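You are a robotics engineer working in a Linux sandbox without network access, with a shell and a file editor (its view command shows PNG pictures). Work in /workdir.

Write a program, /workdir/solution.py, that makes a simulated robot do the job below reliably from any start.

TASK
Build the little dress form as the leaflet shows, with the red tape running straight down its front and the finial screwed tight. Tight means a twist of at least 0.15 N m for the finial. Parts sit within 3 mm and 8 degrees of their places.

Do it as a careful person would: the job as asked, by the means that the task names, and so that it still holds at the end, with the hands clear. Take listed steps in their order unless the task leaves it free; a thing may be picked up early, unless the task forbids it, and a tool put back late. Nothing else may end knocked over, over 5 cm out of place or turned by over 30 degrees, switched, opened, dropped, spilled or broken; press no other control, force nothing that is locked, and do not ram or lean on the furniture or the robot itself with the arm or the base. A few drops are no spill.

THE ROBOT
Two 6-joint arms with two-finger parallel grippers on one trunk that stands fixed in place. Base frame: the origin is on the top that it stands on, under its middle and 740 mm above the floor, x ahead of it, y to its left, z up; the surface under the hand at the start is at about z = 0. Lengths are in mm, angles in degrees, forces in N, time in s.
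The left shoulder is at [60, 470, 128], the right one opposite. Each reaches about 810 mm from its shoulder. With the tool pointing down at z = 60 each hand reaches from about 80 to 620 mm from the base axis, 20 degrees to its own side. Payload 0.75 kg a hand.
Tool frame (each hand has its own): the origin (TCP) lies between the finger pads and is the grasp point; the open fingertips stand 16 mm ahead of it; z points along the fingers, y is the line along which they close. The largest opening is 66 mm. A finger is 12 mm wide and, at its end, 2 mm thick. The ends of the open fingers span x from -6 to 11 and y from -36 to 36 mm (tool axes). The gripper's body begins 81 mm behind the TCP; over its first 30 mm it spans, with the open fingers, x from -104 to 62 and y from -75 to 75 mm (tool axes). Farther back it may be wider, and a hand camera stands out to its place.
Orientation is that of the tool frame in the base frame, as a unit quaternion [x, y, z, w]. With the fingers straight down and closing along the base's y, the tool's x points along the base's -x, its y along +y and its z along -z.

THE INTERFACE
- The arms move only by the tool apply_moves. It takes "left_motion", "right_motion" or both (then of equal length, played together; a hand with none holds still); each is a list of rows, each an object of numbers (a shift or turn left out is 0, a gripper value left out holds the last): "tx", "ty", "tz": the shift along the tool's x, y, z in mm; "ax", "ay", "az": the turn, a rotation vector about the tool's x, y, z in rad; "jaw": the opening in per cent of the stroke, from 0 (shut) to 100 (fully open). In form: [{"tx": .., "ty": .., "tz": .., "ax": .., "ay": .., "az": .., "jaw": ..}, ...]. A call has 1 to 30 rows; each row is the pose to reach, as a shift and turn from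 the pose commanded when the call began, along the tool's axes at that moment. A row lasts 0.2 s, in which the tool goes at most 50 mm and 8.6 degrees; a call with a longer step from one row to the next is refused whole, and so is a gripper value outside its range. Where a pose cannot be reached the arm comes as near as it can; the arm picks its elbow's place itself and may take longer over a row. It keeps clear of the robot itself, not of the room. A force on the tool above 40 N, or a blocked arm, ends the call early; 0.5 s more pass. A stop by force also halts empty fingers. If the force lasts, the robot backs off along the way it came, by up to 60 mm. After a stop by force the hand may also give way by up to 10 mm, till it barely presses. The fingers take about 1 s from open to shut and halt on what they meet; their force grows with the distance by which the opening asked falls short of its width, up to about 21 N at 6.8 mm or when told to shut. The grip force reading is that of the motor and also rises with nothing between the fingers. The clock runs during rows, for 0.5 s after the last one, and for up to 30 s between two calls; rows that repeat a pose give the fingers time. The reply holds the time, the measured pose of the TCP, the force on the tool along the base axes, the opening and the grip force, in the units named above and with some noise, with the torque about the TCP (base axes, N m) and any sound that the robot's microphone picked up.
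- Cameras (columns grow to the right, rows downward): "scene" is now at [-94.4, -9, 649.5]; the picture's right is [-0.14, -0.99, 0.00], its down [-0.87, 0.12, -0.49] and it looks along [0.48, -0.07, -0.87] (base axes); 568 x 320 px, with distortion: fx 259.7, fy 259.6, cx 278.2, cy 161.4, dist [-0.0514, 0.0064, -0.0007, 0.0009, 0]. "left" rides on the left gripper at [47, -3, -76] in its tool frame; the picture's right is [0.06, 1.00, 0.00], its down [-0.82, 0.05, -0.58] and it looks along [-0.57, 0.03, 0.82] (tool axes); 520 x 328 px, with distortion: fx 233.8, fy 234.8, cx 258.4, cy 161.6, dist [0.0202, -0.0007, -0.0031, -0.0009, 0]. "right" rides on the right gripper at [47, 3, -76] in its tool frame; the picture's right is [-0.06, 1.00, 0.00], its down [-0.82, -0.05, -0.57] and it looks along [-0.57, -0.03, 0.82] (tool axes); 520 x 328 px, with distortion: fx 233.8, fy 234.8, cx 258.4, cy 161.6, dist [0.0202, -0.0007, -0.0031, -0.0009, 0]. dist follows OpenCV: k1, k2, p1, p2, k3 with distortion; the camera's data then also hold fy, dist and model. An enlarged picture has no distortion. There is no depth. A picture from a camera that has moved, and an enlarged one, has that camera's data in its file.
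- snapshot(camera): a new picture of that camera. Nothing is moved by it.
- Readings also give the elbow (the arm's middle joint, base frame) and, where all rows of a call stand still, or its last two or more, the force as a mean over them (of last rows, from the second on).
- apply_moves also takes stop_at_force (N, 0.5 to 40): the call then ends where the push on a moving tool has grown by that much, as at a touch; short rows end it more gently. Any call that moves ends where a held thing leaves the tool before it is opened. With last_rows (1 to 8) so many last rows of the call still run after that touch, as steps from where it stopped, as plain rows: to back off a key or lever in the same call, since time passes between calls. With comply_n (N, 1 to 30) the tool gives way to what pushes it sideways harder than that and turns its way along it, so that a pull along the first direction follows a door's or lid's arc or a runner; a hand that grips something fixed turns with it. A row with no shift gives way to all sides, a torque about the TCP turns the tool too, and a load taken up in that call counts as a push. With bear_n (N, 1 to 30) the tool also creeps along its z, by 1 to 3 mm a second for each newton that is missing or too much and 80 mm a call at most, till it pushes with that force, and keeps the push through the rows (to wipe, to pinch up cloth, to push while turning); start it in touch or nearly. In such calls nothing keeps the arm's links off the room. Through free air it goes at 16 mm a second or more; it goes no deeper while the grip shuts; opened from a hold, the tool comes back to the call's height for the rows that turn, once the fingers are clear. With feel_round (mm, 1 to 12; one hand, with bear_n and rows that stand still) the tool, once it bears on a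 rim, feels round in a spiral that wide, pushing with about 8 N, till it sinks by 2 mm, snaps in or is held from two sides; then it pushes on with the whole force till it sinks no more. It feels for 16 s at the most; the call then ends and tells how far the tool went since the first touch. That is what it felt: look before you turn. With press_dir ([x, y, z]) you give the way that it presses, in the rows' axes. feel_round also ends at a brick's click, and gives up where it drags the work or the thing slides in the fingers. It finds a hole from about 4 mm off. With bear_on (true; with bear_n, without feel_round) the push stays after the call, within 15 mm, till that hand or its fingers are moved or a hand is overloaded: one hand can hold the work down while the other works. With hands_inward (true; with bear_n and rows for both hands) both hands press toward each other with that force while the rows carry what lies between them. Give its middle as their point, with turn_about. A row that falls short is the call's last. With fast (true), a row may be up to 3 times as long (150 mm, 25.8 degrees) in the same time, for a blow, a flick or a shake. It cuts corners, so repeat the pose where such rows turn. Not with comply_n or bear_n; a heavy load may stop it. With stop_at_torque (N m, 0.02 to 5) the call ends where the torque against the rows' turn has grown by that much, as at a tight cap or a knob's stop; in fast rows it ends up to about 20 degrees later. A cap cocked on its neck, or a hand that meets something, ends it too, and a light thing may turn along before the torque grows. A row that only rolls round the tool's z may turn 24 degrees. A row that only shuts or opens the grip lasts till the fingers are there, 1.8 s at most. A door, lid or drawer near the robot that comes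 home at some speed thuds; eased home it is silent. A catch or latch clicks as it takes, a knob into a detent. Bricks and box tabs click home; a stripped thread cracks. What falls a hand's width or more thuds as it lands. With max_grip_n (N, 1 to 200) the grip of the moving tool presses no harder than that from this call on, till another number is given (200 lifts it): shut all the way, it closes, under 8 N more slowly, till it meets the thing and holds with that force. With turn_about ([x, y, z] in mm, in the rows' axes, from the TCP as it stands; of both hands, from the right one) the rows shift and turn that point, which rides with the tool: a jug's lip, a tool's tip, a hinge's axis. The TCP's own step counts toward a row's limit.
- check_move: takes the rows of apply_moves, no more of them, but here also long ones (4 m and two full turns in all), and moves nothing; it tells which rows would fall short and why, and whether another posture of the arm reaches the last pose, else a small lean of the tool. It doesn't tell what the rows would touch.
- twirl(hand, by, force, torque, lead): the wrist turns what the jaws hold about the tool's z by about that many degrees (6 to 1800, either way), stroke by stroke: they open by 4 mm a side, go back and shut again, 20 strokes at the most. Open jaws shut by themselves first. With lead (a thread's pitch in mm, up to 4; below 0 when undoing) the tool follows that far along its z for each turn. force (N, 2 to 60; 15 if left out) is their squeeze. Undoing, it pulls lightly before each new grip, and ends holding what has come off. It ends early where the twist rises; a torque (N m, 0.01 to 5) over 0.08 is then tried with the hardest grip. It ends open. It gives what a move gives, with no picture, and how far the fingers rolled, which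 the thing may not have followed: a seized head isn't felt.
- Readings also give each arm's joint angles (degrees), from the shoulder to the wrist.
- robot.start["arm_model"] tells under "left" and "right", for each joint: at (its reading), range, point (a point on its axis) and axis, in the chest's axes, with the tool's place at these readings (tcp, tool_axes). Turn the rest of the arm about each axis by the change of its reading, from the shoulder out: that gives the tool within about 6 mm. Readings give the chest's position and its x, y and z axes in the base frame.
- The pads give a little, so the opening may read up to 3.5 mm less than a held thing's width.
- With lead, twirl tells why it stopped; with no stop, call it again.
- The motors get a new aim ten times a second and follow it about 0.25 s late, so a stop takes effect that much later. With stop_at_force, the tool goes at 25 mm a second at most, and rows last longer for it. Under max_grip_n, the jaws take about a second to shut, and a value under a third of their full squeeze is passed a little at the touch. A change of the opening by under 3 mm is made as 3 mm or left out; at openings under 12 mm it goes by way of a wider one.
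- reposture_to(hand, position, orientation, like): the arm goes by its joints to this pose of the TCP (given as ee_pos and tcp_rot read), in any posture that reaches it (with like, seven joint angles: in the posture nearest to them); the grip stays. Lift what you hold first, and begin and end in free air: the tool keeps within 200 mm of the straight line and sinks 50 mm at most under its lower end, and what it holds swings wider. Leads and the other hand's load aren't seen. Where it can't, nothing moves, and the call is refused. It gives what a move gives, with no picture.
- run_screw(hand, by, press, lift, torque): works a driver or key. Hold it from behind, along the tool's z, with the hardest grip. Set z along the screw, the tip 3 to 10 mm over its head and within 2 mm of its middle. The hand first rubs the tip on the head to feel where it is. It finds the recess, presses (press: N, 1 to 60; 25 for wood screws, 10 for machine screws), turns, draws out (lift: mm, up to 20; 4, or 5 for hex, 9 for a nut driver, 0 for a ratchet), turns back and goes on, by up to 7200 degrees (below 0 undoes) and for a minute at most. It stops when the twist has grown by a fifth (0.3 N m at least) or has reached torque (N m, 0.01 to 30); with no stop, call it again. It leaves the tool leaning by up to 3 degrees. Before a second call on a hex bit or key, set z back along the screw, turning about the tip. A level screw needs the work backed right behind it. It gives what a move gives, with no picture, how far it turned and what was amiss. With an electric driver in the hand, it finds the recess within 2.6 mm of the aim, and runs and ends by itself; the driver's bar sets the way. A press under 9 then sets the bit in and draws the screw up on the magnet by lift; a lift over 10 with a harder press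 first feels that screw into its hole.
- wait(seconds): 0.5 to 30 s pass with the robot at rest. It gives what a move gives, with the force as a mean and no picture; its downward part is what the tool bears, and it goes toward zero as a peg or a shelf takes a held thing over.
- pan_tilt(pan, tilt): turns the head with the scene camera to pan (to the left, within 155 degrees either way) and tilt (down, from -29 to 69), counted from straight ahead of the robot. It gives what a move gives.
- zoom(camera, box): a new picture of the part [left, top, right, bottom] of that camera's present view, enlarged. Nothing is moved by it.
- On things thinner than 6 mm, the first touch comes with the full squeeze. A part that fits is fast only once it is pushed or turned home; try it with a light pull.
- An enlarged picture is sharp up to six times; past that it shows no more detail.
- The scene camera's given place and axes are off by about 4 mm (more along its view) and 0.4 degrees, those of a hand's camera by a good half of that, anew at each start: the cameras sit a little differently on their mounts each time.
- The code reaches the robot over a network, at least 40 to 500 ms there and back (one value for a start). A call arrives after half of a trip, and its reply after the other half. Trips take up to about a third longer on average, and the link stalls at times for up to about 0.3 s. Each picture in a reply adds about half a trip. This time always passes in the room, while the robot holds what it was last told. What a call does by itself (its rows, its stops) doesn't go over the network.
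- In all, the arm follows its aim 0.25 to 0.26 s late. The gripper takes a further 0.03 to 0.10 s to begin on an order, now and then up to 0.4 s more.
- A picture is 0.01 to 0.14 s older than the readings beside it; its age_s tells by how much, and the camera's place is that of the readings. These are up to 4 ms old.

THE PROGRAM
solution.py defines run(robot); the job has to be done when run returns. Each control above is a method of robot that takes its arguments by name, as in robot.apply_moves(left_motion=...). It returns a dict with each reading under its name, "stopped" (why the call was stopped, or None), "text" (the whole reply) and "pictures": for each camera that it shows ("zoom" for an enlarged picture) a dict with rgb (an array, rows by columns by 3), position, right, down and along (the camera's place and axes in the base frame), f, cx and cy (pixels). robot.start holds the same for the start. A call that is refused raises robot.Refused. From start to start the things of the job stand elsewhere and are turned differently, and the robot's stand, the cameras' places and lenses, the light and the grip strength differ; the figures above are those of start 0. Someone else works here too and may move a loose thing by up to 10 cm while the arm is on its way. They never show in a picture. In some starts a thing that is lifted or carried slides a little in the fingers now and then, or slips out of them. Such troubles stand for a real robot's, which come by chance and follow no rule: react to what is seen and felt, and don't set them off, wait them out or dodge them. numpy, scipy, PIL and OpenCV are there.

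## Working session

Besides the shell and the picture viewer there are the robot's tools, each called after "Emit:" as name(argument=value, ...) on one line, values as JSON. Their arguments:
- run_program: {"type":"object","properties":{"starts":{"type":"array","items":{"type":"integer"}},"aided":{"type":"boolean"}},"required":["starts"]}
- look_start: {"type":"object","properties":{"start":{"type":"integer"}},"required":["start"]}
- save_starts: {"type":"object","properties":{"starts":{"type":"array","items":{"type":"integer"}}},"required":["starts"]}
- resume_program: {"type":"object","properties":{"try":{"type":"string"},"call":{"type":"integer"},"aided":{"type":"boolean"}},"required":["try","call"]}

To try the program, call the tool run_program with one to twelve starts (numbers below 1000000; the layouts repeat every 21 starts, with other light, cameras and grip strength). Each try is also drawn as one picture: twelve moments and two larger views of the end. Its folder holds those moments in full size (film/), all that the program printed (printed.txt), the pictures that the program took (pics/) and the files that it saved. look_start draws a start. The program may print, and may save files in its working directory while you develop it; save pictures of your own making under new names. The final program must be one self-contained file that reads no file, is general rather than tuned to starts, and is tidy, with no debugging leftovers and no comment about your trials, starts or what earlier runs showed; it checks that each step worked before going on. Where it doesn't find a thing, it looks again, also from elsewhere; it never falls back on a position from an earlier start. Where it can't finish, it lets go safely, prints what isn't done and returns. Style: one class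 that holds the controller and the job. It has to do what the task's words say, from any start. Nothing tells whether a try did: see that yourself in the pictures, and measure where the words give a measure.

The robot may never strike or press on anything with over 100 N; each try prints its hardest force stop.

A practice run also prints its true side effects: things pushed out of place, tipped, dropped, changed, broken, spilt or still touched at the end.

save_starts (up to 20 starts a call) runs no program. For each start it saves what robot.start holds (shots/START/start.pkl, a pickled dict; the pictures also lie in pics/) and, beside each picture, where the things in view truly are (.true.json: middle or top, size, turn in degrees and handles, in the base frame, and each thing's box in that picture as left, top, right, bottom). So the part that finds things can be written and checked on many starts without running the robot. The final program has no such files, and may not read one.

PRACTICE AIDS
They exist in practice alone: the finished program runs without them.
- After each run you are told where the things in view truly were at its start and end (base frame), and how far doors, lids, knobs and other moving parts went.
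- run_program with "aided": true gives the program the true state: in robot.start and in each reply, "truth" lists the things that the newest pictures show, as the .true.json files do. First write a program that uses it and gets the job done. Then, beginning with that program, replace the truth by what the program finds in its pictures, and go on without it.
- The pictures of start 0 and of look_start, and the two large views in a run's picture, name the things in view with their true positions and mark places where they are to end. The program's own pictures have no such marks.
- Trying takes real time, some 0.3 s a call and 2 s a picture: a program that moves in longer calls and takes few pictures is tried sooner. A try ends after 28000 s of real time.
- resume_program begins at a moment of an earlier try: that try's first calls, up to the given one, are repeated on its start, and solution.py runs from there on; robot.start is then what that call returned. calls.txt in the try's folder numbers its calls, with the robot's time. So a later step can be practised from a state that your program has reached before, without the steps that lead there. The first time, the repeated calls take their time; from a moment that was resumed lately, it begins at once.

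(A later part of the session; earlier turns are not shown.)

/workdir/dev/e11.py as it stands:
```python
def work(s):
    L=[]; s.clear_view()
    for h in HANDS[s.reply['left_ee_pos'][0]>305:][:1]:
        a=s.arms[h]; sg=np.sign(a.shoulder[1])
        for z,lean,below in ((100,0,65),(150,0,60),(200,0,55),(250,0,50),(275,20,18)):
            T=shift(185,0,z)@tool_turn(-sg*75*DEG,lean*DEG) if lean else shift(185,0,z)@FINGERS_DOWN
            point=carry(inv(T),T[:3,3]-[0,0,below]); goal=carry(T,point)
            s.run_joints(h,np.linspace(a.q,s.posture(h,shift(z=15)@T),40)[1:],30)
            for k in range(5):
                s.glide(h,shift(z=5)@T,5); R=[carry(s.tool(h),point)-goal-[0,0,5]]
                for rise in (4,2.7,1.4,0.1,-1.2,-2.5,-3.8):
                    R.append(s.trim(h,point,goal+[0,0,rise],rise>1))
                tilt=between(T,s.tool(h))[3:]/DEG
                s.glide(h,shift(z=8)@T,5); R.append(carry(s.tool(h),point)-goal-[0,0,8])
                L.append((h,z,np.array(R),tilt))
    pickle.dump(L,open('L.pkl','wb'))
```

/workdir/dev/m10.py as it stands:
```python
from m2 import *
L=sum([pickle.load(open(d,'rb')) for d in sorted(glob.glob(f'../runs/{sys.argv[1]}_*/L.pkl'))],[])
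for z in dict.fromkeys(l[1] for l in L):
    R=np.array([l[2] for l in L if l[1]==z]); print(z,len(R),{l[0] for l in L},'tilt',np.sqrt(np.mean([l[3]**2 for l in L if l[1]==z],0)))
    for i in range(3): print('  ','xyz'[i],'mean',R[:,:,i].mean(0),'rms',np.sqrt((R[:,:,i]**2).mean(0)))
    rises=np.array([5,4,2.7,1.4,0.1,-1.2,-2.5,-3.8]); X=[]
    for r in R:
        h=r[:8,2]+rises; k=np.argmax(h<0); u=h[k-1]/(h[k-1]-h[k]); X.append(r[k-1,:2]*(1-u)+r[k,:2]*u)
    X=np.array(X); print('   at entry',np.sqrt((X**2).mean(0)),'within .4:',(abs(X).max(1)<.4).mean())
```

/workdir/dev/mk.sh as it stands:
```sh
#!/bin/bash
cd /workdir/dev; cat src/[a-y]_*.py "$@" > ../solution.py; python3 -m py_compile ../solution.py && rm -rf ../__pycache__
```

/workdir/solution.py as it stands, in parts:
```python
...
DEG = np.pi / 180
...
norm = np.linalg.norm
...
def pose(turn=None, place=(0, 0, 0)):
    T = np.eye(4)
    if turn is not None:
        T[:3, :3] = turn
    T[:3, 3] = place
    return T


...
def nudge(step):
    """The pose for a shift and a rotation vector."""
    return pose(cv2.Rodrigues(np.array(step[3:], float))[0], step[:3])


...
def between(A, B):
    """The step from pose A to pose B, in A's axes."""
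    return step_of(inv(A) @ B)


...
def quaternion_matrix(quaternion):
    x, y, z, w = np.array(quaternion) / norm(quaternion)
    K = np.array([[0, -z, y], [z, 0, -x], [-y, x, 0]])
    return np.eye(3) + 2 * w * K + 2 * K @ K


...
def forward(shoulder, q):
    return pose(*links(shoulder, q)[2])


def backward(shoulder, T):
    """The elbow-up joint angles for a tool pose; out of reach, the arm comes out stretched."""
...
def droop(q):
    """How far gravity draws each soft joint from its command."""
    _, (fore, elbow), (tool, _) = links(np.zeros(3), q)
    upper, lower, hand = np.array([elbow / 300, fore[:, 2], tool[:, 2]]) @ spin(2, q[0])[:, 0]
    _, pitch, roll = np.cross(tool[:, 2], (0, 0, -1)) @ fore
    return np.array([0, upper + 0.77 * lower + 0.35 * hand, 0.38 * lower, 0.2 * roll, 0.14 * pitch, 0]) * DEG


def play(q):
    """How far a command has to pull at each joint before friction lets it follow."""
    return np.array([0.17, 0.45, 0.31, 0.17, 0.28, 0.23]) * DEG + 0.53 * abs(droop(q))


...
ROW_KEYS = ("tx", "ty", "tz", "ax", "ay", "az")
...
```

```bash
cd /workdir/dev; cat > smoke.py <<'E'
"""stand-in for the robot (play model, still pictures): catches plain errors"""
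import pickle,sys,os,json,glob,numpy as np,cv2,runpy
from scipy.spatial.transform import Rotation as Rot
st=int(sys.argv[1]); S=pickle.load(open(f'/workdir/shots/{st}/start.pkl','rb'))
G=runpy.run_path('/workdir/solution.py'); globals().update({k:G[k] for k in 'forward backward nudge between droop play pose quaternion_matrix DEG norm ROW_KEYS'.split()})
tr=[]
for f in glob.glob(f'/workdir/shots/{st}/pics/*.true.json'): tr+=json.load(open(f)).get('things',[])
S['truth']=tr; rng=np.random.default_rng(st)
class R:
    start=S; Refused=KeyError
    def __init__(s):
        s.r=dict(S); s.sh={}; s.q={}; s.c={}; s.aim={}
        for h in('left','right'):
            s.sh[h]=np.add(S['chest position'],S['arm_model'][h]['point'][1]); s.q[h]=backward(s.sh[h],pose(quaternion_matrix(S[h+'_tcp_rot']),S[h+'_ee_pos']))
            s.c[h]=forward(s.sh[h],s.q[h]-droop(s.q[h])); s.aim[h]=s.c[h].copy()
    def apply_moves(s,**k):
        for h in('left','right'):
            c0=s.c[h]
            for w in k.get(h+'_motion',[]):
                c=c0@nudge(np.array([w.get(x,0) for x in ROW_KEYS])); d=between(s.c[h],c); assert norm(d[:3])<50 and norm(d[3:])<8.6*DEG,d; s.c[h]=c
                n=c@nudge(rng.normal(0,[.3]*3+[.13*DEG]*3)); d=between(s.aim[h],n)
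                if norm(d[:3])>.8: s.aim[h][:3,3]=n[:3,3]
                if norm(d[3:])>.5*DEG: s.aim[h]=n
                a=backward(s.sh[h],s.aim[h])
                for _ in range(2): q=s.q[h]; g=droop(a); s.q[h]=np.clip(q,a+g-play(a),a+g+play(a))
                T=forward(s.sh[h],s.q[h]); s.r[h+'_ee_pos']=T[:3,3].round(1); s.r[h+'_tcp_rot']=Rot.from_matrix(T[:3,:3]).as_quat().round(3)
        return dict(s.r)
    def pan_tilt(s,**k): return dict(s.r)
    def check_move(s,**k): return {'text':''}
    def wait(s,**k): return dict(s.r)
    def snapshot(s,camera): return {'pictures':{camera:S['pictures'][camera]}}
    def zoom(s,camera,box): return {'pictures':{'zoom':S['pictures'][camera]}}
d=f'/workdir/runs/sim_start{st}'; os.makedirs(d,exist_ok=True); os.chdir(d)
G['run'](R())
E
time python3 smoke.py 0; python3 smoke.py 3; python3 m10.py sim
```

```text
 1755, in work
    for h in HANDS[s.reply['left_ee_pos'][0]>305:][:1]:
             ~~~~~^^^^^^^^^^^^^^^^^^^^^^^^^^^^^^^^
TypeError: slice indices must be integers or None or have an __index__ method

 1755, in work
    for h in HANDS[s.reply['left_ee_pos'][0]>305:][:1]:
             ~~~~~^^^^^^^^^^^^^^^^^^^^^^^^^^^^^^^^
TypeError: slice indices must be integers or None or have an __index__ method

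real	0m0.677s
user	0m0.964s
sys	0m0.129s
```

```bash
cd /workdir/dev; sed -i "s/for h in HANDS\[s.reply\['left_ee_pos'\]\[0\]>305:\]\[:1\]:/for h in HANDS:/; s/for k in range(5)/for k in range(4)/" e11.py; ./mk.sh dbg.py e11.py; time python3 smoke.py 0; python3 smoke.py 3; python3 m10.py sim
```

```text
100 16 {'left', 'right'} tilt [0.64 0.18 0.27]
   x mean [-0.18  0.11  0.14 -0.05 -0.1  -0.08  0.03 -0.03  0.27] rms [0.66 0.7  0.47 0.39 0.48 0.47 0.23 0.21 0.72]
   y mean [ 0.02 -0.34  0.1   0.03  0.14  0.2   0.14  0.14  0.33] rms [0.74 1.03 0.66 0.37 0.92 0.77 0.79 0.42 1.58]
   z mean [0.23 0.38 0.6  0.53 0.48 0.57 0.51 0.15 0.86] rms [2.32 1.77 1.06 1.05 0.89 1.11 1.2  1.01 1.92]
   at entry [0.39 0.78] within .4: 0.375
150 16 {'left', 'right'} tilt [0.65 0.2  0.18]
   x mean [-0.08  0.21  0.02  0.07  0.16  0.05  0.13  0.06  0.07] rms [0.47 0.5  0.39 0.62 0.68 0.36 0.23 0.34 0.74]
   y mean [-0.01  0.01 -0.02  0.12 -0.26 -0.21 -0.11 -0.27 -0.19] rms [0.5  0.5  0.48 0.53 0.58 0.56 0.43 0.65 0.75]
   z mean [-0.59  0.01  0.04  0.06 -0.08  0.18  0.26  0.09  0.64] rms [2.5  1.01 1.05 1.4  0.84 0.73 0.73 1.1  1.52]
   at entry [0.53 0.68] within .4: 0.4375
200 16 {'left', 'right'} tilt [0.56 0.22 0.26]
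   x mean [ 0.1   0.06  0.25 -0.07  0.11 -0.03  0.1  -0.01  0.08] rms [0.56 0.74 0.47 0.42 0.45 0.49 0.51 0.46 0.93]
   y mean [-0.01  0.02  0.03  0.04 -0.05  0.13  0.05  0.03 -0.24] rms [0.58 0.42 0.37 0.26 0.36 0.32 0.36 0.44 0.64]
   z mean [-0.63  0.42  0.08  0.59  0.1   0.4   0.12  0.03 -0.34] rms [2.32 0.64 0.9  1.2  0.83 1.44 1.53 1.43 1.98]
   at entry [0.47 0.38] within .4: 0.5625
250 16 {'left', 'right'} tilt [0.66 0.25 0.19]
   x mean [-0.36 -0.07  0.02 -0.03 -0.12 -0.02 -0.01 -0.06  0.19] rms [0.77 0.48 0.37 0.31 0.32 0.27 0.19 0.29 0.76]
   y mean [-0.14  0.06  0.13 -0.06 -0.04  0.02  0.23  0.08 -0.15] rms [0.87 0.44 0.41 0.37 0.31 0.42 0.46 0.56 0.4 ]
   z mean [-0.29 -0.15  0.31  0.05  0.43  0.33  0.06 -0.04 -0.01] rms [1.87 0.74 0.67 0.68 0.85 0.83 1.17 1.21 1.7 ]
   at entry [0.36 0.83] within .4: 0.6875
275 16 {'left', 'right'} tilt [0.15 0.62 0.24]
   x mean [ 0.26  0.09 -0.04 -0.03  0.02 -0.04  0.02 -0.02 -0.12] rms [0.64 0.4  0.42 0.36 0.28 0.23 0.18 0.18 0.44]
   y mean [-0.26  0.34  0.16 -0.03  0.08  0.03  0.12 -0.03 -0.16] rms [0.77 0.62 0.43 0.42 0.43 0.27 0.33 0.27 0.51]
   z mean [ 0.06  0.53  0.46  0.08  0.09  0.24  0.6   0.31 -0.77] rms [2.22 0.82 0.92 0.62 0.77 1.   1.3  1.01 1.38]
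   at entry [0.31 0.73] within .4: 0.75
real	0m3.069s
user	0m3.310s
sys	0m0.140s
```

Emit:
run_program(starts=[3], aided=true)

```text
start 3: the program ran to its end; ended at 274 s after 190 calls; force stops 0; side effects: none; picture: runs/033_start3/film.png
truly, at the start (base frame, mm): turned column middle [247.0, 211.0, 32.0], turned -164.0 degrees; hem plate middle [3.0, -173.0, 14.0], turned 78.0 degrees; hip section middle [345.0, -90.0, 30.0], turned 148.0 degrees; waist section middle [138.0, -238.0, 26.0], turned 137.0 degrees; bust section middle [124.0, 134.0, 25.0], turned -21.0 degrees; shoulder section middle [351.0, -385.0, 33.0], turned 94.0 degrees; neck piece middle [73.0, -327.0, 9.0], turned -179.0 degrees; neck cap middle [341.0, 68.0, 5.0], turned 111.0 degrees; finial middle [61.0, 289.0, 15.0], turned -166.0 degrees; leaflet middle [498.0, 201.0, 133.0], turned -85.0 degrees; iron foot middle [180.0, -50.0, 17.0], turned -90.0 degrees
truly, at the end (base frame, mm): turned column middle [247.0, 211.0, 32.0], turned -164.0 degrees; hem plate middle [3.0, -173.0, 14.0], turned 78.0 degrees; hip section middle [345.0, -90.0, 30.0], turned 148.0 degrees; waist section middle [138.0, -238.0, 26.0], turned 137.0 degrees; bust section middle [124.0, 134.0, 25.0], turned -21.0 degrees; shoulder section middle [351.0, -385.0, 33.0], turned 94.0 degrees; neck piece middle [73.0, -327.0, 9.0], turned -179.0 degrees; neck cap middle [341.0, 68.0, 5.0], turned 111.0 degrees; finial middle [61.0, 289.0, 15.0], turned -166.0 degrees; iron foot middle [180.0, -50.0, 17.0], turned -90.0 degrees; leaflet middle [498.0, 201.0, 133.0], turned -85.0 degrees
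 "solution.py", line 1082, in send
    raise Setback(f"the {hand} arm did not get through: {reply['stopped'] or 'it fell short'}")
<run_path>.Setback: the right arm did not get through: it fell short
```

```bash
cd /workdir/dev; python3 m10.py 033; tail -3 ../runs/033_start3/log.txt
```

```text
<run_path>.Setback: the right arm did not get through: it fell short

[190] time 129.76820135116577
```

```bash
cd /workdir/dev; ls; wc -l src/*.py; cat mk.sh; cat show.sh
```

```text
base.py
c1.py
c2.py
dbg.py
e1.py
e10.py
e11.py
e2.py
e3.py
e4.py
e5.py
e6.py
e7.py
e8.py
e9.py
f1.py
f2.py
k1.py
k2.py
k3.py
kin.pkl
lib.py
m1.py
m10.py
m2.py
m3.py
m4.py
m5.py
m6.py
m7.py
m8.py
m9.py
mk.sh
mont.py
params.pkl
r1.py
s1.py
s2.py
s3.py
s4.py
shapes2.pkl
show.sh
smoke.py
src
src_old1
src_old2
state.py
t1.py
vis0.py
  150 src/a_geom.py
   49 src/b_shapes.py
  418 src/c_vision.py
  100 src/d_room.py
  439 src/e_core.py
  191 src/f_job.py
  320 src/g_build.py
 1667 total
#!/bin/bash
cd /workdir/dev; cat src/[a-y]_*.py "$@" > ../solution.py; python3 -m py_compile ../solution.py && rm -rf ../__pycache__
#!/bin/bash
# condensed log of a run
grep -v '^   \[' /workdir/runs/$1/log.txt | cut -c1-${2:-200}
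```

```bash
cd /workdir/dev; cat src/a_geom.py src/b_shapes.py
```

```text
"""Builds the little dress form: foot, column, hem plate, body sections, neck, cap and finial.

Every part is found by fitting its outline to the pictures. One Kalman filter holds the places of
the parts together with the errors of the arms and cameras, so that each look also calibrates the
robot. Lengths are in mm and angles in radians.
"""
from types import SimpleNamespace as Record

import cv2
import numpy as np
from scipy.sparse.csgraph import dijkstra

DEG = np.pi / 180
HANDS = ("left", "right")
inv = np.linalg.inv
norm = np.linalg.norm


# ------------------------------------------------------------------ poses
def pose(turn=None, place=(0, 0, 0)):
    T = np.eye(4)
    if turn is not None:
        T[:3, :3] = turn
    T[:3, 3] = place
    return T


def shift(x=0.0, y=0.0, z=0.0):
    return pose(None, (x, y, z))


def spin(axis, angle):
    """Rotation matrices about the x, y or z axis (0, 1 or 2)."""
    i, j = (axis + 1) % 3, (axis + 2) % 3
    R = np.zeros(np.shape(angle) + (3, 3))
    R[..., axis, axis] = 1
    R[..., i, i] = R[..., j, j] = np.cos(angle)
    R[..., j, i] = np.sin(angle)
    R[..., i, j] = -R[..., j, i]
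    return R


def turn(axis, angle):
    return pose(spin(axis, angle))


def nudge(step):
    """The pose for a shift and a rotation vector."""
    return pose(cv2.Rodrigues(np.array(step[3:], float))[0], step[:3])


def step_of(T):
    return np.concatenate([T[:3, 3], cv2.Rodrigues(np.ascontiguousarray(T[:3, :3]))[0][:, 0]])


def between(A, B):
    """The step from pose A to pose B, in A's axes."""
    return step_of(inv(A) @ B)


def carry(T, points):
    return points @ T[:3, :3].T + T[:3, 3]


def heading(T):
    return np.arctan2(T[1, 0], T[0, 0])


def wrap(angle):
    return (angle + np.pi) % (2 * np.pi) - np.pi


def spread(across, along, lean, roll):
    """Covariance of a pose: mm in x and y, mm in z, degrees about x and y, degrees about z."""
    return np.diag(np.square([across, across, along, lean * DEG, lean * DEG, roll * DEG]))


def quaternion_matrix(quaternion):
    x, y, z, w = np.array(quaternion) / norm(quaternion)
    K = np.array([[0, -z, y], [z, 0, -x], [-y, x, 0]])
    return np.eye(3) + 2 * w * K + 2 * K @ K


# ------------------------------------------------------------------ the arm
UPPER_ARM = np.array([59.55, 0.0, 300.0])
FOREARM = 300.0
WRIST_TO_TCP = 199.8
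LOWEST = np.array([-168, -95, 26, -110, 15, -171]) * DEG
HIGHEST = np.array([168, 66, 165, 110, 121, 171]) * DEG
FINGERS_DOWN = turn(1, np.pi)


def links(shoulder, q):
    """Axes and origin of the upper arm, the forearm and the tool, for one or many postures."""
    waist = spin(2, q[..., 0])
    upper = waist @ spin(1, q[..., 1])
    fore = waist @ spin(1, q[..., 1] + q[..., 2]) @ spin(2, q[..., 3])
    tool = fore @ spin(1, q[..., 4]) @ spin(2, q[..., 5])
    elbow = shoulder + upper @ UPPER_ARM
    tcp = elbow + FOREARM * fore[..., 2] + WRIST_TO_TCP * tool[..., 2]
    return (upper, shoulder + 0 * elbow), (fore, elbow), (tool, tcp)


def forward(shoulder, q):
    return pose(*links(shoulder, q)[2])


def backward(shoulder, T):
    """The elbow-up joint angles for a tool pose; out of reach, the arm comes out stretched."""
    x, y, z = T[:3, 3] - WRIST_TO_TCP * T[:3, 2] - shoulder
    upper, offset = norm(UPPER_ARM), np.arctan2(UPPER_ARM[0], UPPER_ARM[2])
    cosine = (x * x + y * y + z * z - upper ** 2 - FOREARM ** 2) / (2 * upper * FOREARM)
    bend = np.arccos(np.clip(cosine, -1, 1))
    lift = np.arctan2(np.hypot(x, y), z)
    lift -= np.arctan2(FOREARM * np.sin(bend), upper + FOREARM * np.cos(bend))
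    waist = np.arctan2(y, x)
    M = (spin(2, waist) @ spin(1, lift + bend)).T @ T[:3, :3]
    return np.array([waist, lift - offset, bend + offset, np.arctan2(M[1, 2], M[0, 2]),
                     np.arccos(np.clip(M[2, 2], -1, 1)), np.arctan2(M[2, 1], -M[2, 0])])


def droop(q):
    """How far gravity draws each soft joint from its command."""
    _, (fore, elbow), (tool, _) = links(np.zeros(3), q)
    upper, lower, hand = np.array([elbow / 300, fore[:, 2], tool[:, 2]]) @ spin(2, q[0])[:, 0]
    _, pitch, roll = np.cross(tool[:, 2], (0, 0, -1)) @ fore
    return np.array([0, upper + 0.77 * lower + 0.35 * hand, 0.38 * lower, 0.2 * roll, 0.14 * pitch, 0]) * DEG


def play(q):
    """How far a command has to pull at each joint before friction lets it follow."""
    return np.array([0.17, 0.45, 0.31, 0.17, 0.28, 0.23]) * DEG + 0.53 * abs(droop(q))


def paced(shoulder, run, pace):
    """Rows along a run of postures that start and end gently and go about pace mm at most."""
    axes, places = links(shoulder, run)[2]
    turns = norm(np.diff(axes, axis=0), axis=(1, 2)) / np.sqrt(2)
    lengths = np.maximum(norm(np.diff(places, axis=0), axis=1), turns * 350)
    gone = np.concatenate([[0], np.cumsum(lengths + 1e-6)])
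    count = int(gone[-1] / pace) + 1
    speeds = np.concatenate([[0.3, 0.7], np.ones(count - 1), [0.6, 0.3, 0.1]]) if count > 1 else np.ones(1)
    marks = np.cumsum(speeds) / speeds.sum() * gone[-1]
    return np.array([np.interp(marks, gone, joint) for joint in run.T]).T


def within_limits(q, margin=0.0):
    return bool(np.all(q > LOWEST + margin) and np.all(q < HIGHEST - margin))


# ------------------------------------------------------------------ the parts
# A profile lists rings from the bottom up: height, half length, half width, offset of the ring's
# middle along y, and the length over which its corner is rounded. The tape lies on the -y side.
def turned(*rings):
    return [(z, r, r, 0, cut) for z, r, cut in rings], 2.0


def tenon(z):
    return [(z, 9.9, 5.9, 0, 0), (z + 11, 9.9, 5.9, 0, 1)], 14.0


PROFILES = {
    "foot": [turned((0.9, 61.7, 0.5), (9.3, 61.6, 0.8), (11.9, 57.5, 0.5), (15.5, 54.5, 0.8),
                    (18.7, 25.6, 0.5), (22, 24, 0.8)), tenon(22)],
    "column": [turned((0, 16.9, 1), (14, 16.9, 1), (16.8, 11.4, 0.5), (25.6, 13.3, 4), (39.6, 10, 0.5),
                      (42.6, 15.9, 1), (52, 15.9, 1)), tenon(52)],
    "hem": [([(0, 43.7, 28.8, 0, 1), (16, 43.7, 28.8, 0, 1)], 2.0), tenon(16)],
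    "hip": [([(0, 41, 26.7, 1.2, 0.8), (9.6, 41.8, 27.2, 1.4, 5), (19.2, 42, 27.3, 1.4, 5),
              (28.8, 40.9, 26.6, 1.2, 5), (38.4, 38.3, 25.2, 0.9, 5), (48, 35.3, 23.3, 0.4, 0.8)], 2.3),
            tenon(48)],
    "waist": [([(0, 35.2, 23.3, 0.4, 0.8), (8, 31.9, 21.7, 0.1, 4), (16, 29.6, 20.8, -0.2, 4),
                (24, 28.9, 20.7, -0.3, 4), (32, 29.7, 21.1, -0.5, 4), (40, 32, 21.6, -0.7, 0.8)], 2.3),
              tenon(40)],
    "bust": [([(0, 32, 21.6, -0.6, 0.8), (7.6, 33.4, 23.4, -1.4, 4), (15.2, 34.8, 24.8, -2.1, 4),
               (22.8, 36.1, 25.5, -2.2, 4), (30.4, 37.3, 24.9, -1.5, 4), (38, 38.9, 23.6, -0.7, 0.8)], 2.3),
             tenon(38)],
    "shoulder": [([(0, 38.9, 23.5, -0.9, 0.8), (7, 41.8, 22.4, -0.3, 4), (13.8, 44.6, 20.6, -0.1, 4),
                   (17.7, 44.6, 19.3, 0.1, 4), (20.7, 43.1, 18.2, 0.3, 4), (23.7, 37.9, 16.9, 0.3, 4),
                   (26.6, 32.1, 15.9, 0.3, 4), (29.6, 23.6, 15.1, 0.1, 4), (32, 15, 13.5, 0, 4)], 2.3),
                 turned((32, 2.8, 0), (66, 2.8, 0.5))],
    "neck": [turned((0, 13, 0.8), (18, 13, 0.8)), turned((18, 3.6, 0), (18.05, 3.6, 0))],
    "cap": [turned((0, 15.9, 1.5), (9, 15.9, 2)), turned((9, 3.7, 0), (9.05, 3.7, 0))],
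    "finial": [turned((0, 9.5, 0.3), (3.5, 9.5, 0.3), (4.5, 13.3, 1), (17.5, 13.3, 1), (24, 7.1, 1),
                      (26.5, 2.4, 0.5), (29, 0.8, 0.5))],
}
FINGER_PROFILE = [(-68, 26, 16, 14, 0), (-39, 20.5, 10.5, 8.5, 0), (19.5, 7, 3, 1, 0)], 12.0
PARTS = tuple(PROFILES)
TAPED = ("hip", "waist", "bust", "shoulder")
ROUND = ("neck", "cap", "finial")
TENONED = ("column", "hem", "hip", "waist", "bust")
# How high on a part the fingertips take it, and how far over its seat it meets the tenon or rod.
GRIP_HEIGHT = {"column": 53.3, "hem": 17.3, "hip": 49.3, "waist": 41.3, "bust": 39.3, "shoulder": 36,
               "neck": 3.5, "cap": 1.5, "finial": 5}
BODY_GRIPS = {"column": (47, 26), "hem": (8,), "hip": (18,), "waist": (6,), "bust": (20,), "shoulder": (8,),
              "neck": (9,), "cap": (4.5,), "finial": (11,)}
ENTRY = {"column": 11, "hem": 11, "hip": 11, "waist": 11, "bust": 11, "shoulder": 11,
         "neck": 34, "cap": 16, "finial": 7}
DARK = ("foot", "column", "hem", "cap", "finial")
LEAFLET_WIDTH, LEAFLET_LENGTH, LEAFLET_LEAN = 420, 297, 27 * DEG
```

```bash
cd /workdir/dev; cat src/c_vision.py
```

```text
def loft(profile, power):
    """Surface points and normals of a solid whose level sections are superellipses."""
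    profile = np.array(profile, float)
    rings, cuts = profile[:, :4], profile[:, 4]
    sides = np.diff(rings, axis=0)
    lengths = np.concatenate([[99], np.hypot(sides[:, 0], sides[:, 1]), [99]])
    ways = np.vstack([[0, 1, 1, 0], sides / lengths[1:-1, None], [0, -1, -1, 0]])
    rows, slopes, creases = [], [], []
    for k, ring in enumerate(rings):
        cut = min(cuts[k], lengths[k] / 2, lengths[k + 1] / 2)
        before, after = ways[k], ways[k + 1]
        if k:
            rows += list(np.linspace(rows[-1], ring - cut * before, int(lengths[k] / 2.5) + 2)[1:-1])
            slopes += [before] * (len(rows) - len(slopes))
        if before[:2] @ after[:2] < np.cos(24 * DEG) and cuts[k] < 3:
            creases.append(len(rows) + 2)
        for t in np.linspace(0, 1, 5):
            rows.append(ring - cut * (1 - t) ** 2 * before + cut * t ** 2 * after)
            slopes.append((1 - t) * before + t * after)
    rows, slopes = np.array(rows), np.array(slopes)
    angle = np.linspace(0, 2 * np.pi, 96 if rings[:, 1].max() > 12 else 48, endpoint=False)
    radius = (abs(np.cos(angle)) ** power + abs(np.sin(angle)) ** power) ** (-1 / power)
    u, v = radius * np.cos(angle), radius * np.sin(angle)
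    du, dv = -np.sign(v) * abs(v) ** (power - 1), np.sign(u) * abs(u) ** (power - 1)

    def sweep(table):
        z, a, b, c = table.T[:, :, None]
        return np.stack([a * u, c + b * v, z + 0 * u], -1).reshape(-1, 3)

    points = sweep(rows)
    round_way = np.stack([rows[:, 1:2] * du, rows[:, 2:3] * dv, 0 * rows[:, :1] * u], -1).reshape(-1, 3)
    normals = np.cross(round_way, sweep(slopes))
    index = np.arange(len(points)).reshape(len(rows), -1)
    pairs = np.vstack([np.c_[index[:-1].ravel(), index[1:].ravel()],
                       np.c_[index[1:-1].ravel(), np.roll(index[1:-1], 1, 1).ravel()]])
    return Record(rows=rows, power=power, points=points, round_way=round_way, pairs=pairs,
                  normals=normals / norm(normals, axis=1, keepdims=True),
                  creases=index[creases].ravel(), low=points.min(0), high=points.max(0))


SOLIDS = {name: [loft(*profile) for profile in PROFILES[name]] for name in PARTS}
FINGER = loft(*FINGER_PROFILE)
BODY_HEIGHT = {name: PROFILES[name][0][0][-1][0] for name in PARTS}
FULL_HEIGHT = {name: SOLIDS[name][-1].high[2] for name in PARTS}


def inside(solid, points, margin):
    """Which points lie deeper in the solid than the margin."""
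    z = points[..., 2]
    a, b, c = (np.interp(z, solid.rows[:, 0], solid.rows[:, i]) for i in (1, 2, 3))
    u = abs(points[..., 0]) / np.maximum(a - margin, 0.01)
    v = abs(points[..., 1] - c) / np.maximum(b - margin, 0.01)
    level = (z > solid.low[2] + 0.6 * margin) & (z < solid.high[2] - 0.6 * margin)
    return level & (u ** solid.power + v ** solid.power < 1)


def hidden_by(solid, T, points):
    """Which points, in the camera's frame, the solid at pose T hides."""
    local, eye = carry(inv(T), points), inv(T)[:3, 3]
    ray = (eye - local) / norm(eye - local, axis=1, keepdims=True) + 1e-9
    walls = np.stack([(solid.low - local) / ray, (solid.high - local) / ray])
    near, far = np.maximum(walls.min(0).max(1), 0.8), walls.max(0).min(1)
    hit = far > near
    if hit.any():
        depth = near[hit, None] + (far - near)[hit, None] * np.linspace(0, 1, 24) ** 1.5
        hit[hit] = inside(solid, local[hit, None] + depth[..., None] * ray[hit, None], 0.4).any(1)
    return hit


# ------------------------------------------------------------------ pictures
def view_of(picture):
    """An undistorted picture with its lens."""
    rgb, f, centre = picture["rgb"], picture["f"], np.array([picture["cx"], picture["cy"]])
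    if picture.get("dist") is not None:
        lens = np.array([[f, 0, centre[0]], [0, picture.get("fy", f), centre[1]], [0, 0, 1]])
        plain = np.array([[f, 0, centre[0]], [0, f, centre[1]], [0, 0, 1]])
        maps = cv2.initUndistortRectifyMap(lens, np.array(picture["dist"], float), None, plain,
                                           rgb.shape[1::-1], cv2.CV_32FC1)
        rgb = cv2.remap(rgb, *maps, cv2.INTER_CUBIC, borderMode=cv2.BORDER_REPLICATE)
    return Record(rgb=rgb, image=cv2.GaussianBlur(rgb.astype(np.float32), (0, 0), 0.8), f=f,
                  centre=centre, size=np.array(rgb.shape[1::-1]), edge_maps={},
                  solids=[], balls=np.zeros((0, 4)))


def camera_pose(picture):
    U, _, V = np.linalg.svd(np.c_[picture["right"], picture["down"], picture["along"]])
    return pose(U @ V, picture["position"])


def pixels(view, points):
    return view.centre + view.f * points[..., :2] / np.maximum(points[..., 2:], 1)


def sample(image, places):
    places = places.astype(np.float32)
    return cv2.remap(image, places[..., 0], places[..., 1], cv2.INTER_LINEAR,
                     borderMode=cv2.BORDER_REPLICATE)


def tones(colours):
    """Brightness and two hues, on scales where equal steps make equally clear edges."""
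    r, g, b = np.moveaxis(np.log(colours + 12), -1, 0)
    return np.stack([(r + g + b) / 3, 4 * (r - g), 2 * (b - g)], -1)


def visible(view, name, T, points):
    """Which points of a part at pose T the camera sees, away from where it meets other parts."""
    points = carry(T, points)
    at = pixels(view, points)
    seen = (points[:, 2] > 20) & (at > 4).all(1) & (at < view.size - 5).all(1)
    for solid in SOLIDS[name]:
        seen[seen] = ~hidden_by(solid, T, points[seen])
    for owner, solid, place in view.solids:
        if owner != name and seen.any():
            seen[seen] = ~(hidden_by(solid, place, points[seen])
                           | inside(solid, carry(inv(place), points[seen]), -2.0))
    ray = points / norm(points, axis=1, keepdims=True)
    along = np.clip(ray @ view.balls[:, :3].T, 0, norm(points, axis=1, keepdims=True))
    miss = norm(along[..., None] * ray[:, None] - view.balls[:, :3], axis=2)
    return seen & (miss > view.balls[:, 3]).all(1)


def outline(view, name, T, gap=4):
    """The visible silhouette and creases of a part at pose T in the camera's frame."""
    eye = inv(T)[:3, 3]
    rims, creases = [], []
    for solid in SOLIDS[name]:
        facing = ((eye - solid.points) * solid.normals).sum(1)
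        i, j = solid.pairs[facing[solid.pairs].prod(1) < 0].T
        share = (facing[i] / (facing[i] - facing[j]))[:, None]
        both = np.c_[solid.points, solid.normals]
        rims.append(np.c_[both[i] * (1 - share) + both[j] * share, np.ones(len(i))])
        k = solid.creases[facing[solid.creases] > 0]
        across = np.cross(solid.round_way[k], eye - solid.points[k])
        creases.append(np.c_[solid.points[k], across, np.zeros(len(k))])
    edges = np.vstack(rims + creases)
    edges = edges[visible(view, name, T, edges[:, :3])]
    at = pixels(view, carry(T, edges[:, :3]))
    rim = edges[:, 6] > 0
    apart = rim | (norm(at[:, None] - at[rim], axis=2).min(1, initial=99) > 3)
    keep = np.flatnonzero(apart)[np.unique((at[apart] // gap) @ [1, 4096], return_index=True)[1]]
    points, normals, at = edges[keep, :3], edges[keep, 3:6], at[keep]
    across = (normals @ T[:3, :3].T)[:, :2]
    length = norm(across, axis=1, keepdims=True) + 1e-9
    scale = view.f / carry(T, points)[:, 2]
    slope = normals * scale[:, None] / length
    return Record(points=points, at=at, across=across / length, rim=rim[keep], scale=scale,
                  jacobian=np.c_[slope, np.cross(points, slope)])


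def find_edges(view, edges, reach):
    """For each outline point, the offset and strength of the best edge across it."""
    steps = np.arange(-np.ceil(reach) - 2, np.ceil(reach) + 3)
    line = edges.at[:, None] + steps[:, None] * edges.across[:, None]
    along = (edges.across[:, ::-1] * [1, -1])[:, None]
    colours = sum(sample(view.image, line + k * along) for k in (-1.5, 0, 1.5)) / 3
    shades = tones(colours)
    strength = norm(shades[:, 3:-1] - shades[:, 1:-3], axis=2)
    rise = norm(colours[:, 2:] - colours[:, :-2], axis=2)
    peak = (rise[:, 1:-1] >= rise[:, :-2]) & (rise[:, 1:-1] >= rise[:, 2:])
    score = peak * np.sqrt(np.minimum(strength, 0.6)) * np.exp(-0.75 * (steps[2:-2] / reach) ** 2)
    row, best = np.arange(len(score)), score.argmax(1)
    a, b, c = (rise[row, best + k] for k in range(3))
    offset = steps[2:-2][best] + np.clip(0.5 * (a - c) / np.minimum(a - 2 * b + c, -1e-3), -0.5, 0.5)
    return offset, strength[row, best] * peak[row, best]


def edge_map(view, blur):
    """Edge strength in eight directions."""
    if blur not in view.edge_maps:
        shades = tones(cv2.GaussianBlur(view.image, (0, 0), blur))
        gx, gy = (cv2.Sobel(shades, -1, *order) * blur / 3 for order in ((1, 0), (0, 1)))
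        steep = [norm(gx * np.cos(a) + gy * np.sin(a), axis=2) for a in np.arange(8) * np.pi / 8]
        view.edge_maps[blur] = np.clip(np.array(steep) - np.roll(steep, 4, axis=0), 0, 0.3)
    return view.edge_maps[blur]


def search(view, edges, T, doubt):
    """The pose within the doubt about T that lays the outline best on the picture's edges."""
    random = np.random.default_rng(0)
    root = np.linalg.cholesky(doubt + 1e-12 * np.eye(6))
    some = slice(None, None, max(1, len(edges.points) // 70))
    points = edges.points[some]
    way = np.round(np.arctan2(*edges.across[some].T[::-1]) * 8 / np.pi).astype(int) % 8
    best = np.zeros((1, 6))
    for count, width, blur, keep in ((2500, 1.4, 3.5, 25), (60, 0.3, 2, 6), (100, 0.12, 1.2, 1)):
        draws = np.repeat(best, count, axis=0)
        draws[1:] += width * random.standard_normal(draws[1:].shape)
        steps = draws @ root.T
        moved = points + steps[:, None, :3] + np.cross(steps[:, None, 3:], points)
        at = np.clip(np.round(pixels(view, carry(T, moved))).astype(int), 0, view.size - 1)
        score = edge_map(view, blur)[way, at[..., 1], at[..., 0]].mean(1)
        best = draws[np.argsort(-score * np.exp(-0.006 * (draws ** 2).sum(1)))[:keep]]
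    return T @ nudge(root @ best[0])


def fit_part(view, name, expected, doubt):
    """Fits a part's outline. Gives its pose, that pose's covariance and the share of edges found."""
    T, edges = expected, outline(view, name, expected)
    if len(edges.points) < 20:
        return None
    if ((edges.jacobian @ doubt) * edges.jacobian).sum(1).mean() > 2.0 ** 2:
        T = search(view, edges, T, doubt)
    prior = np.zeros((7, 7))
    prior[:6, :6] = inv(doubt + spread(0.3, 0.3, 0.3, 0.3))
    prior[6, 6] = 0.15 ** -2
    for reach in (5, 3.5, 2.5, 2.5):
        edges = outline(view, name, T)
        if len(edges.points) < 20:
            return None
        offset, strength = find_edges(view, edges, reach)
        # The seventh unknown is a swelling of the silhouette; neighbouring points err together.
        J = np.c_[edges.jacobian, edges.scale * edges.rim]
        noise = np.square(np.where(edges.rim, 0.15, 0.4) * edges.scale) + 0.25 ** 2
        trust = np.clip((strength - 0.04) / 0.12, 0, 1) * min(0.3, 25 / len(J)) / noise
        step, drawn = np.zeros(7), np.append(between(expected, T), 0)
        for share in (1, 0.7, 0.5, 0.4):
            weight = trust / (1 + ((offset - J @ step) / (reach * share)) ** 2) ** 2
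            information = J.T @ (weight[:, None] * J)
            step = np.linalg.solve(information + prior, J.T @ (weight * offset) - prior @ drawn)
        T = T @ nudge(step[:6])
    found = (abs(offset - J @ step) < np.maximum(1.0, 0.4 * edges.scale)) & (strength > 0.06)
    # The pictures' own verdict, with the pull of the expected pose taken out again.
    loose = prior.copy()
    loose[:6, :6] = inv(spread(20, 20, 20, 20))
    covariance = inv(information + loose)
    free = covariance @ (J.T @ (weight * offset) - information @ step)
    return Record(pose=T, measured=T @ nudge(free[:6]), covariance=covariance[:6, :6], edges=edges,
                  share=np.average(found, weights=np.where(edges.rim, 1, 0.3)), count=int(found.sum()))


# ------------------------------------------------------------------ finding things by their colour
def materials(view):
    """Masks of what each pixel shows, judged against the green of the table."""
    r, g, b = np.moveaxis(np.log(view.image + 4), -1, 0)
    shades = np.stack([g, r - g, b - g], -1)
    greenness = shades[..., 1] + 0.5 * shades[..., 2]
    lit = (view.image[..., 1] > 50) & (shades[..., 1] < np.percentile(shades[..., 1], 40))
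    table = lit & (greenness <= np.percentile(greenness[lit], 60)) if lit.any() else ~lit
    light, red, blue = np.moveaxis(shades - np.median(shades[table], axis=0), -1, 0)
    warm = (red > 0.115) & (red - 1.2 * blue > 0.14)
    other = ~warm & ((red > 0.115) | (red + blue > 0.14))
    return Record(light=light, red=red, warm=warm, iron=other & (light < -0.35),
                  paper=other & (light > -0.2), table=~warm & ~other, tape=red > 0.62)


def silhouette(view, name, T, shrink=1):
    mask = np.zeros(view.size[::-1] // shrink, np.uint8)
    for solid in SOLIDS[name]:
        rings = solid.points.reshape(len(solid.rows), -1, 3)[:, ::3]
        rings = np.concatenate([rings[:-1:3], rings[-1:]])
        at = np.clip(((pixels(view, carry(T, rings)) + 0.5) / shrink - 0.5) * 8, -3e4, 3e4).astype(np.int32)
        for k in range(len(at) - 1):
            cv2.fillConvexPoly(mask, cv2.convexHull(at[k:k + 2].reshape(-1, 2)), 1, shift=3)
    return mask


def grown(mask, by):
    by = 2 * int(round(by)) + 1
    return cv2.dilate(mask.astype(np.uint8), cv2.getStructuringElement(cv2.MORPH_ELLIPSE, (by, by))) > 0


def on_level(view, camera, at, height):
    """Where the rays through pixels meet a level."""
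    flat = (np.array(at, float) - view.centre) / view.f
    ray = np.concatenate([flat, np.ones_like(flat[..., :1])], -1) @ camera[:3, :3].T
    return camera[:3, 3] + ray * (height - camera[2, 3]) / np.minimum(ray[..., 2:], -1e-3)


def middle_of(name):
    return np.array([0, 0, BODY_HEIGHT[name] / 2])


def resting_poses(name):
    """The ways in which a part can lie on the table, upright first, each with its middle over the origin."""
    points = np.vstack([solid.points[::2] for solid in SOLIDS[name]]) - middle_of(name)
    k = np.arange(1500) + 0.5
    z = k / 750 - 1
    downs = np.c_[np.sqrt(1 - z * z) * np.cos(2.39996 * k), np.sqrt(1 - z * z) * np.sin(2.39996 * k), z]
    heights = (downs @ points.T).max(1)
    found = [np.array([0, 0, -1.0])]
    for i in np.argsort(heights):
        if heights[i] <= heights[downs @ downs[i] > np.cos(12 * DEG)].min():
            alike = [np.arccos(np.clip(down @ downs[i], -1, 1)) for down in found]
            if name in ROUND:
                alike = [abs(np.arccos(down[2]) - np.arccos(downs[i, 2])) for down in found]
            if min(alike) > 25 * DEG and (downs[i, 2] < 0.99 or name in TENONED[1:]):
                found.append(downs[i])
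    poses = []
    for down in found:
        T = turn(1, np.pi - np.arccos(down[2])) @ turn(2, -np.arctan2(down[1], down[0]))
        poses.append(shift(z=(points @ down).max()) @ T @ shift(*-middle_of(name)))
    return poses


RESTING = {name: resting_poses(name) for name in PARTS[1:]} | {"foot": [pose()]}


def match_part(view, camera, stuff, name, point, poses, known):
    """The poses among these, shifted near a point, whose silhouettes cover the part's colour best."""
    shrink, size = 3, tuple(view.size // 3)
    own = (stuff.warm | stuff.iron if name == "foot" else stuff.warm) & ~known
    own, hidden = (cv2.resize(mask[:size[1] * 3, :size[0] * 3].astype(np.float32), size,
                              interpolation=cv2.INTER_AREA) for mask in (own, known))
    scale = view.f / norm(point - camera[:3, 3]) / shrink
    slack = int(14 * scale) + 1
    covered, own = (np.pad(mask, slack) for mask in (own + 0.6 * hidden, own))
    found = []
    for T in poses:
        middle = carry(T, middle_of(name))
        at = pixels(view, carry(inv(camera), point))
        T = shift(*on_level(view, camera, at, middle[2]) - middle) @ T
        inner = silhouette(view, name, inv(camera) @ T, shrink)
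        band = grown(inner, 6 * scale) & (inner == 0)
        overlap = cv2.matchTemplate(covered, inner.astype(np.float32), cv2.TM_CCORR)
        overlap /= inner.sum() + 1 + cv2.matchTemplate(own, band.astype(np.float32), cv2.TM_CCORR)
        _, score, _, best = cv2.minMaxLoc(overlap)
        moved = on_level(view, camera, [at, at + shrink * (np.array(best) - slack)], middle[2])
        found.append((score, shift(*moved[1] - moved[0]) @ T))
    return sorted(found, key=lambda entry: -entry[0])


def likeness(view, stuff, name, fit, known):
    """How well a fitted part agrees with the picture in edges, area and shade: 0 to 1."""
    inner = silhouette(view, name, fit.pose) > 0
    own = stuff.warm | stuff.iron if name == "foot" else stuff.warm
    band = grown(inner, 6 * fit.edges.scale.mean()) & ~inner & ~known
    inner &= ~known
    if not inner.any():
        return 0.0
    overlap = (own & inner).sum() / (inner.sum() + (own & band).sum())
    around = grown(inner, 20 * fit.edges.scale.mean()) & stuff.table
    light = np.median(stuff.light[inner]) - (np.median(stuff.light[around]) if around.any() else 0)
    shade = light < -0.2 if name in DARK else light > -0.35
    return overlap * fit.share * (1 if shade else 0.5)


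def guesses(view, camera, stuff, name, point, rests, known):
    """Fits of a part that rests in one of these ways near a point, as (likeness, pose)."""
    matches = []
    for rest in rests:
        upright = rest[2, 2] > 0.999
        turns = np.arange(24 if not upright else 12 if name in TAPED + ("hem",) else 1) * 15 * DEG
        best = match_part(view, camera, stuff, name, point, [turn(2, a) @ rest for a in turns], known)
        if not upright:
            matches += [(score, T, spread(3, 3, 7, 10)) for score, T in best[:2]]
            continue
        turns = range(0, 180, 30) if name in PARTS[:2] else (0, 180) if name in TAPED else (0,)
        matches += [(best[0][0], best[0][1] @ turn(2, a * DEG), spread(2, 2, 0.5, 0.1 if name in ROUND else 10))
                    for a in turns]
    found = []
    for score, T, doubt in sorted(matches, key=lambda match: -match[0])[:8]:
        fit = fit_part(view, name, inv(camera) @ T, doubt) if score > 0.55 else None
        if fit:
            found.append((likeness(view, stuff, name, fit, known), camera @ fit.pose))
    return found


def tape_sides(view, stuff, name, T):
    """The share of red along the middle of a section's front and of its back; None where unseen."""
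    rows = SOLIDS[name][0].rows
    rows = rows[(rows[:, 0] > 3) & (rows[:, 0] < BODY_HEIGHT[name] - 3)]
    scale = view.f / T[2, 3]
    red = cv2.dilate(stuff.red, np.ones((int(2 * scale) * 2 + 1,) * 2))
    shares = []
    for side in (-1, 1):
        line = np.c_[0 * rows[:, 0], rows[:, 3] + side * rows[:, 2], rows[:, 0]]
        normal = np.gradient(line, axis=0) @ [[0, 0, 0], [0, 0, -side], [0, side, 0]]
        eye = inv(T)[:3, 3] - line
        facing = (normal * eye).sum(1) > 0.2 * norm(normal, axis=1) * norm(eye, axis=1)
        line = line[facing & visible(view, name, T, line)]
        at = pixels(view, carry(T, line))
        clear = len(line) > 4 and norm(at[0] - at[-1]) > 8 and 4 * scale * abs(np.cos(np.arctan2(*eye[0, :2]))) > 2.5
        shares.append(np.mean(sample(red, at[None]) > 0.5) if clear else None)
    return shares


def blobs(view, camera, stuff, known):
    """Places on the table where something of a part's colour lies."""
    count, labels, stats, centres = cv2.connectedComponentsWithStats((stuff.warm & ~known).astype(np.uint8))
    found = []
    for k in range(1, count):
        point = on_level(view, camera, centres[k], 18)
        area = stats[k, cv2.CC_STAT_AREA] * (norm(point - camera[:3, 3]) / view.f) ** 2
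        if 90 < area < 16000 and -200 < point[0] < 520 and abs(point[1]) < 560:
            ring = grown(labels == k, 4) & ~grown(labels == k, 1)
            if stuff.table[ring].mean() > 0.25 or (stuff.iron | known)[ring].mean() > 0.8:
                found.append((-stuff.table[ring].mean() - stuff.iron[ring].mean() / 2, point))
    return [point for _, point in sorted(found, key=lambda entry: entry[0])]


def find_leaflet(view, camera, stuff):
    """The pose of the leaflet's lower edge, with the print facing -y, or None."""
    up = np.array([0, np.sin(LEAFLET_LEAN), np.cos(LEAFLET_LEAN)])
    half, gap = LEAFLET_WIDTH / 2, 7
    pairs = [((x, 0, 0) + gap * up, (x, -gap, 0)) for x in np.linspace(20 - half, half - 20, 14)]
    pairs += [((side * (half - gap), 0, 0) + rise * up, (side * (half + gap), 0, 0) + rise * up)
              for side in (-1, 1) for rise in (12, 28, 44, 60)]
    bright = ((stuff.light > 0.05) & ~stuff.table).astype(np.float32)
    maps = [np.pad(cv2.GaussianBlur(mask, (0, 0), 1.0), 1) for mask in (bright, stuff.table.astype(np.float32))]
    rim = np.argwhere(grown(stuff.table, 1) & cv2.morphologyEx(bright, cv2.MORPH_OPEN, np.ones((3, 3))).astype(bool))
    places = on_level(view, camera, rim[::3, ::-1], 0)
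    tries = np.array([(x, y, a) for x, y, _ in places[abs(places).max(1) < 650] for a in np.arange(90) * 4 * DEG])
    if not len(tries):
        return None
    for _ in range(2):
        points = np.einsum("nij,pkj->npki", spin(2, tries[:, 2]), np.array(pairs))
        points[..., :2] += tries[:, None, None, :2]
        at = np.clip(np.round(pixels(view, carry(inv(camera), points))).astype(int) + 1, 0, view.size + 1)
        score = (maps[0][at[..., 0, 1], at[..., 0, 0]] * maps[1][at[..., 1, 1], at[..., 1, 0]])
        score = score[:, :14].mean(1) * (0.3 + 0.7 * score[:, 14:].mean(1))
        best = tries[score.argmax()]
        tries = best + np.random.default_rng(0).normal(0, (5, 5, 1.5 * DEG), (1500, 3))
    return shift(*best[:2]) @ turn(2, best[2]) if score.max() > 0.33 else None
```

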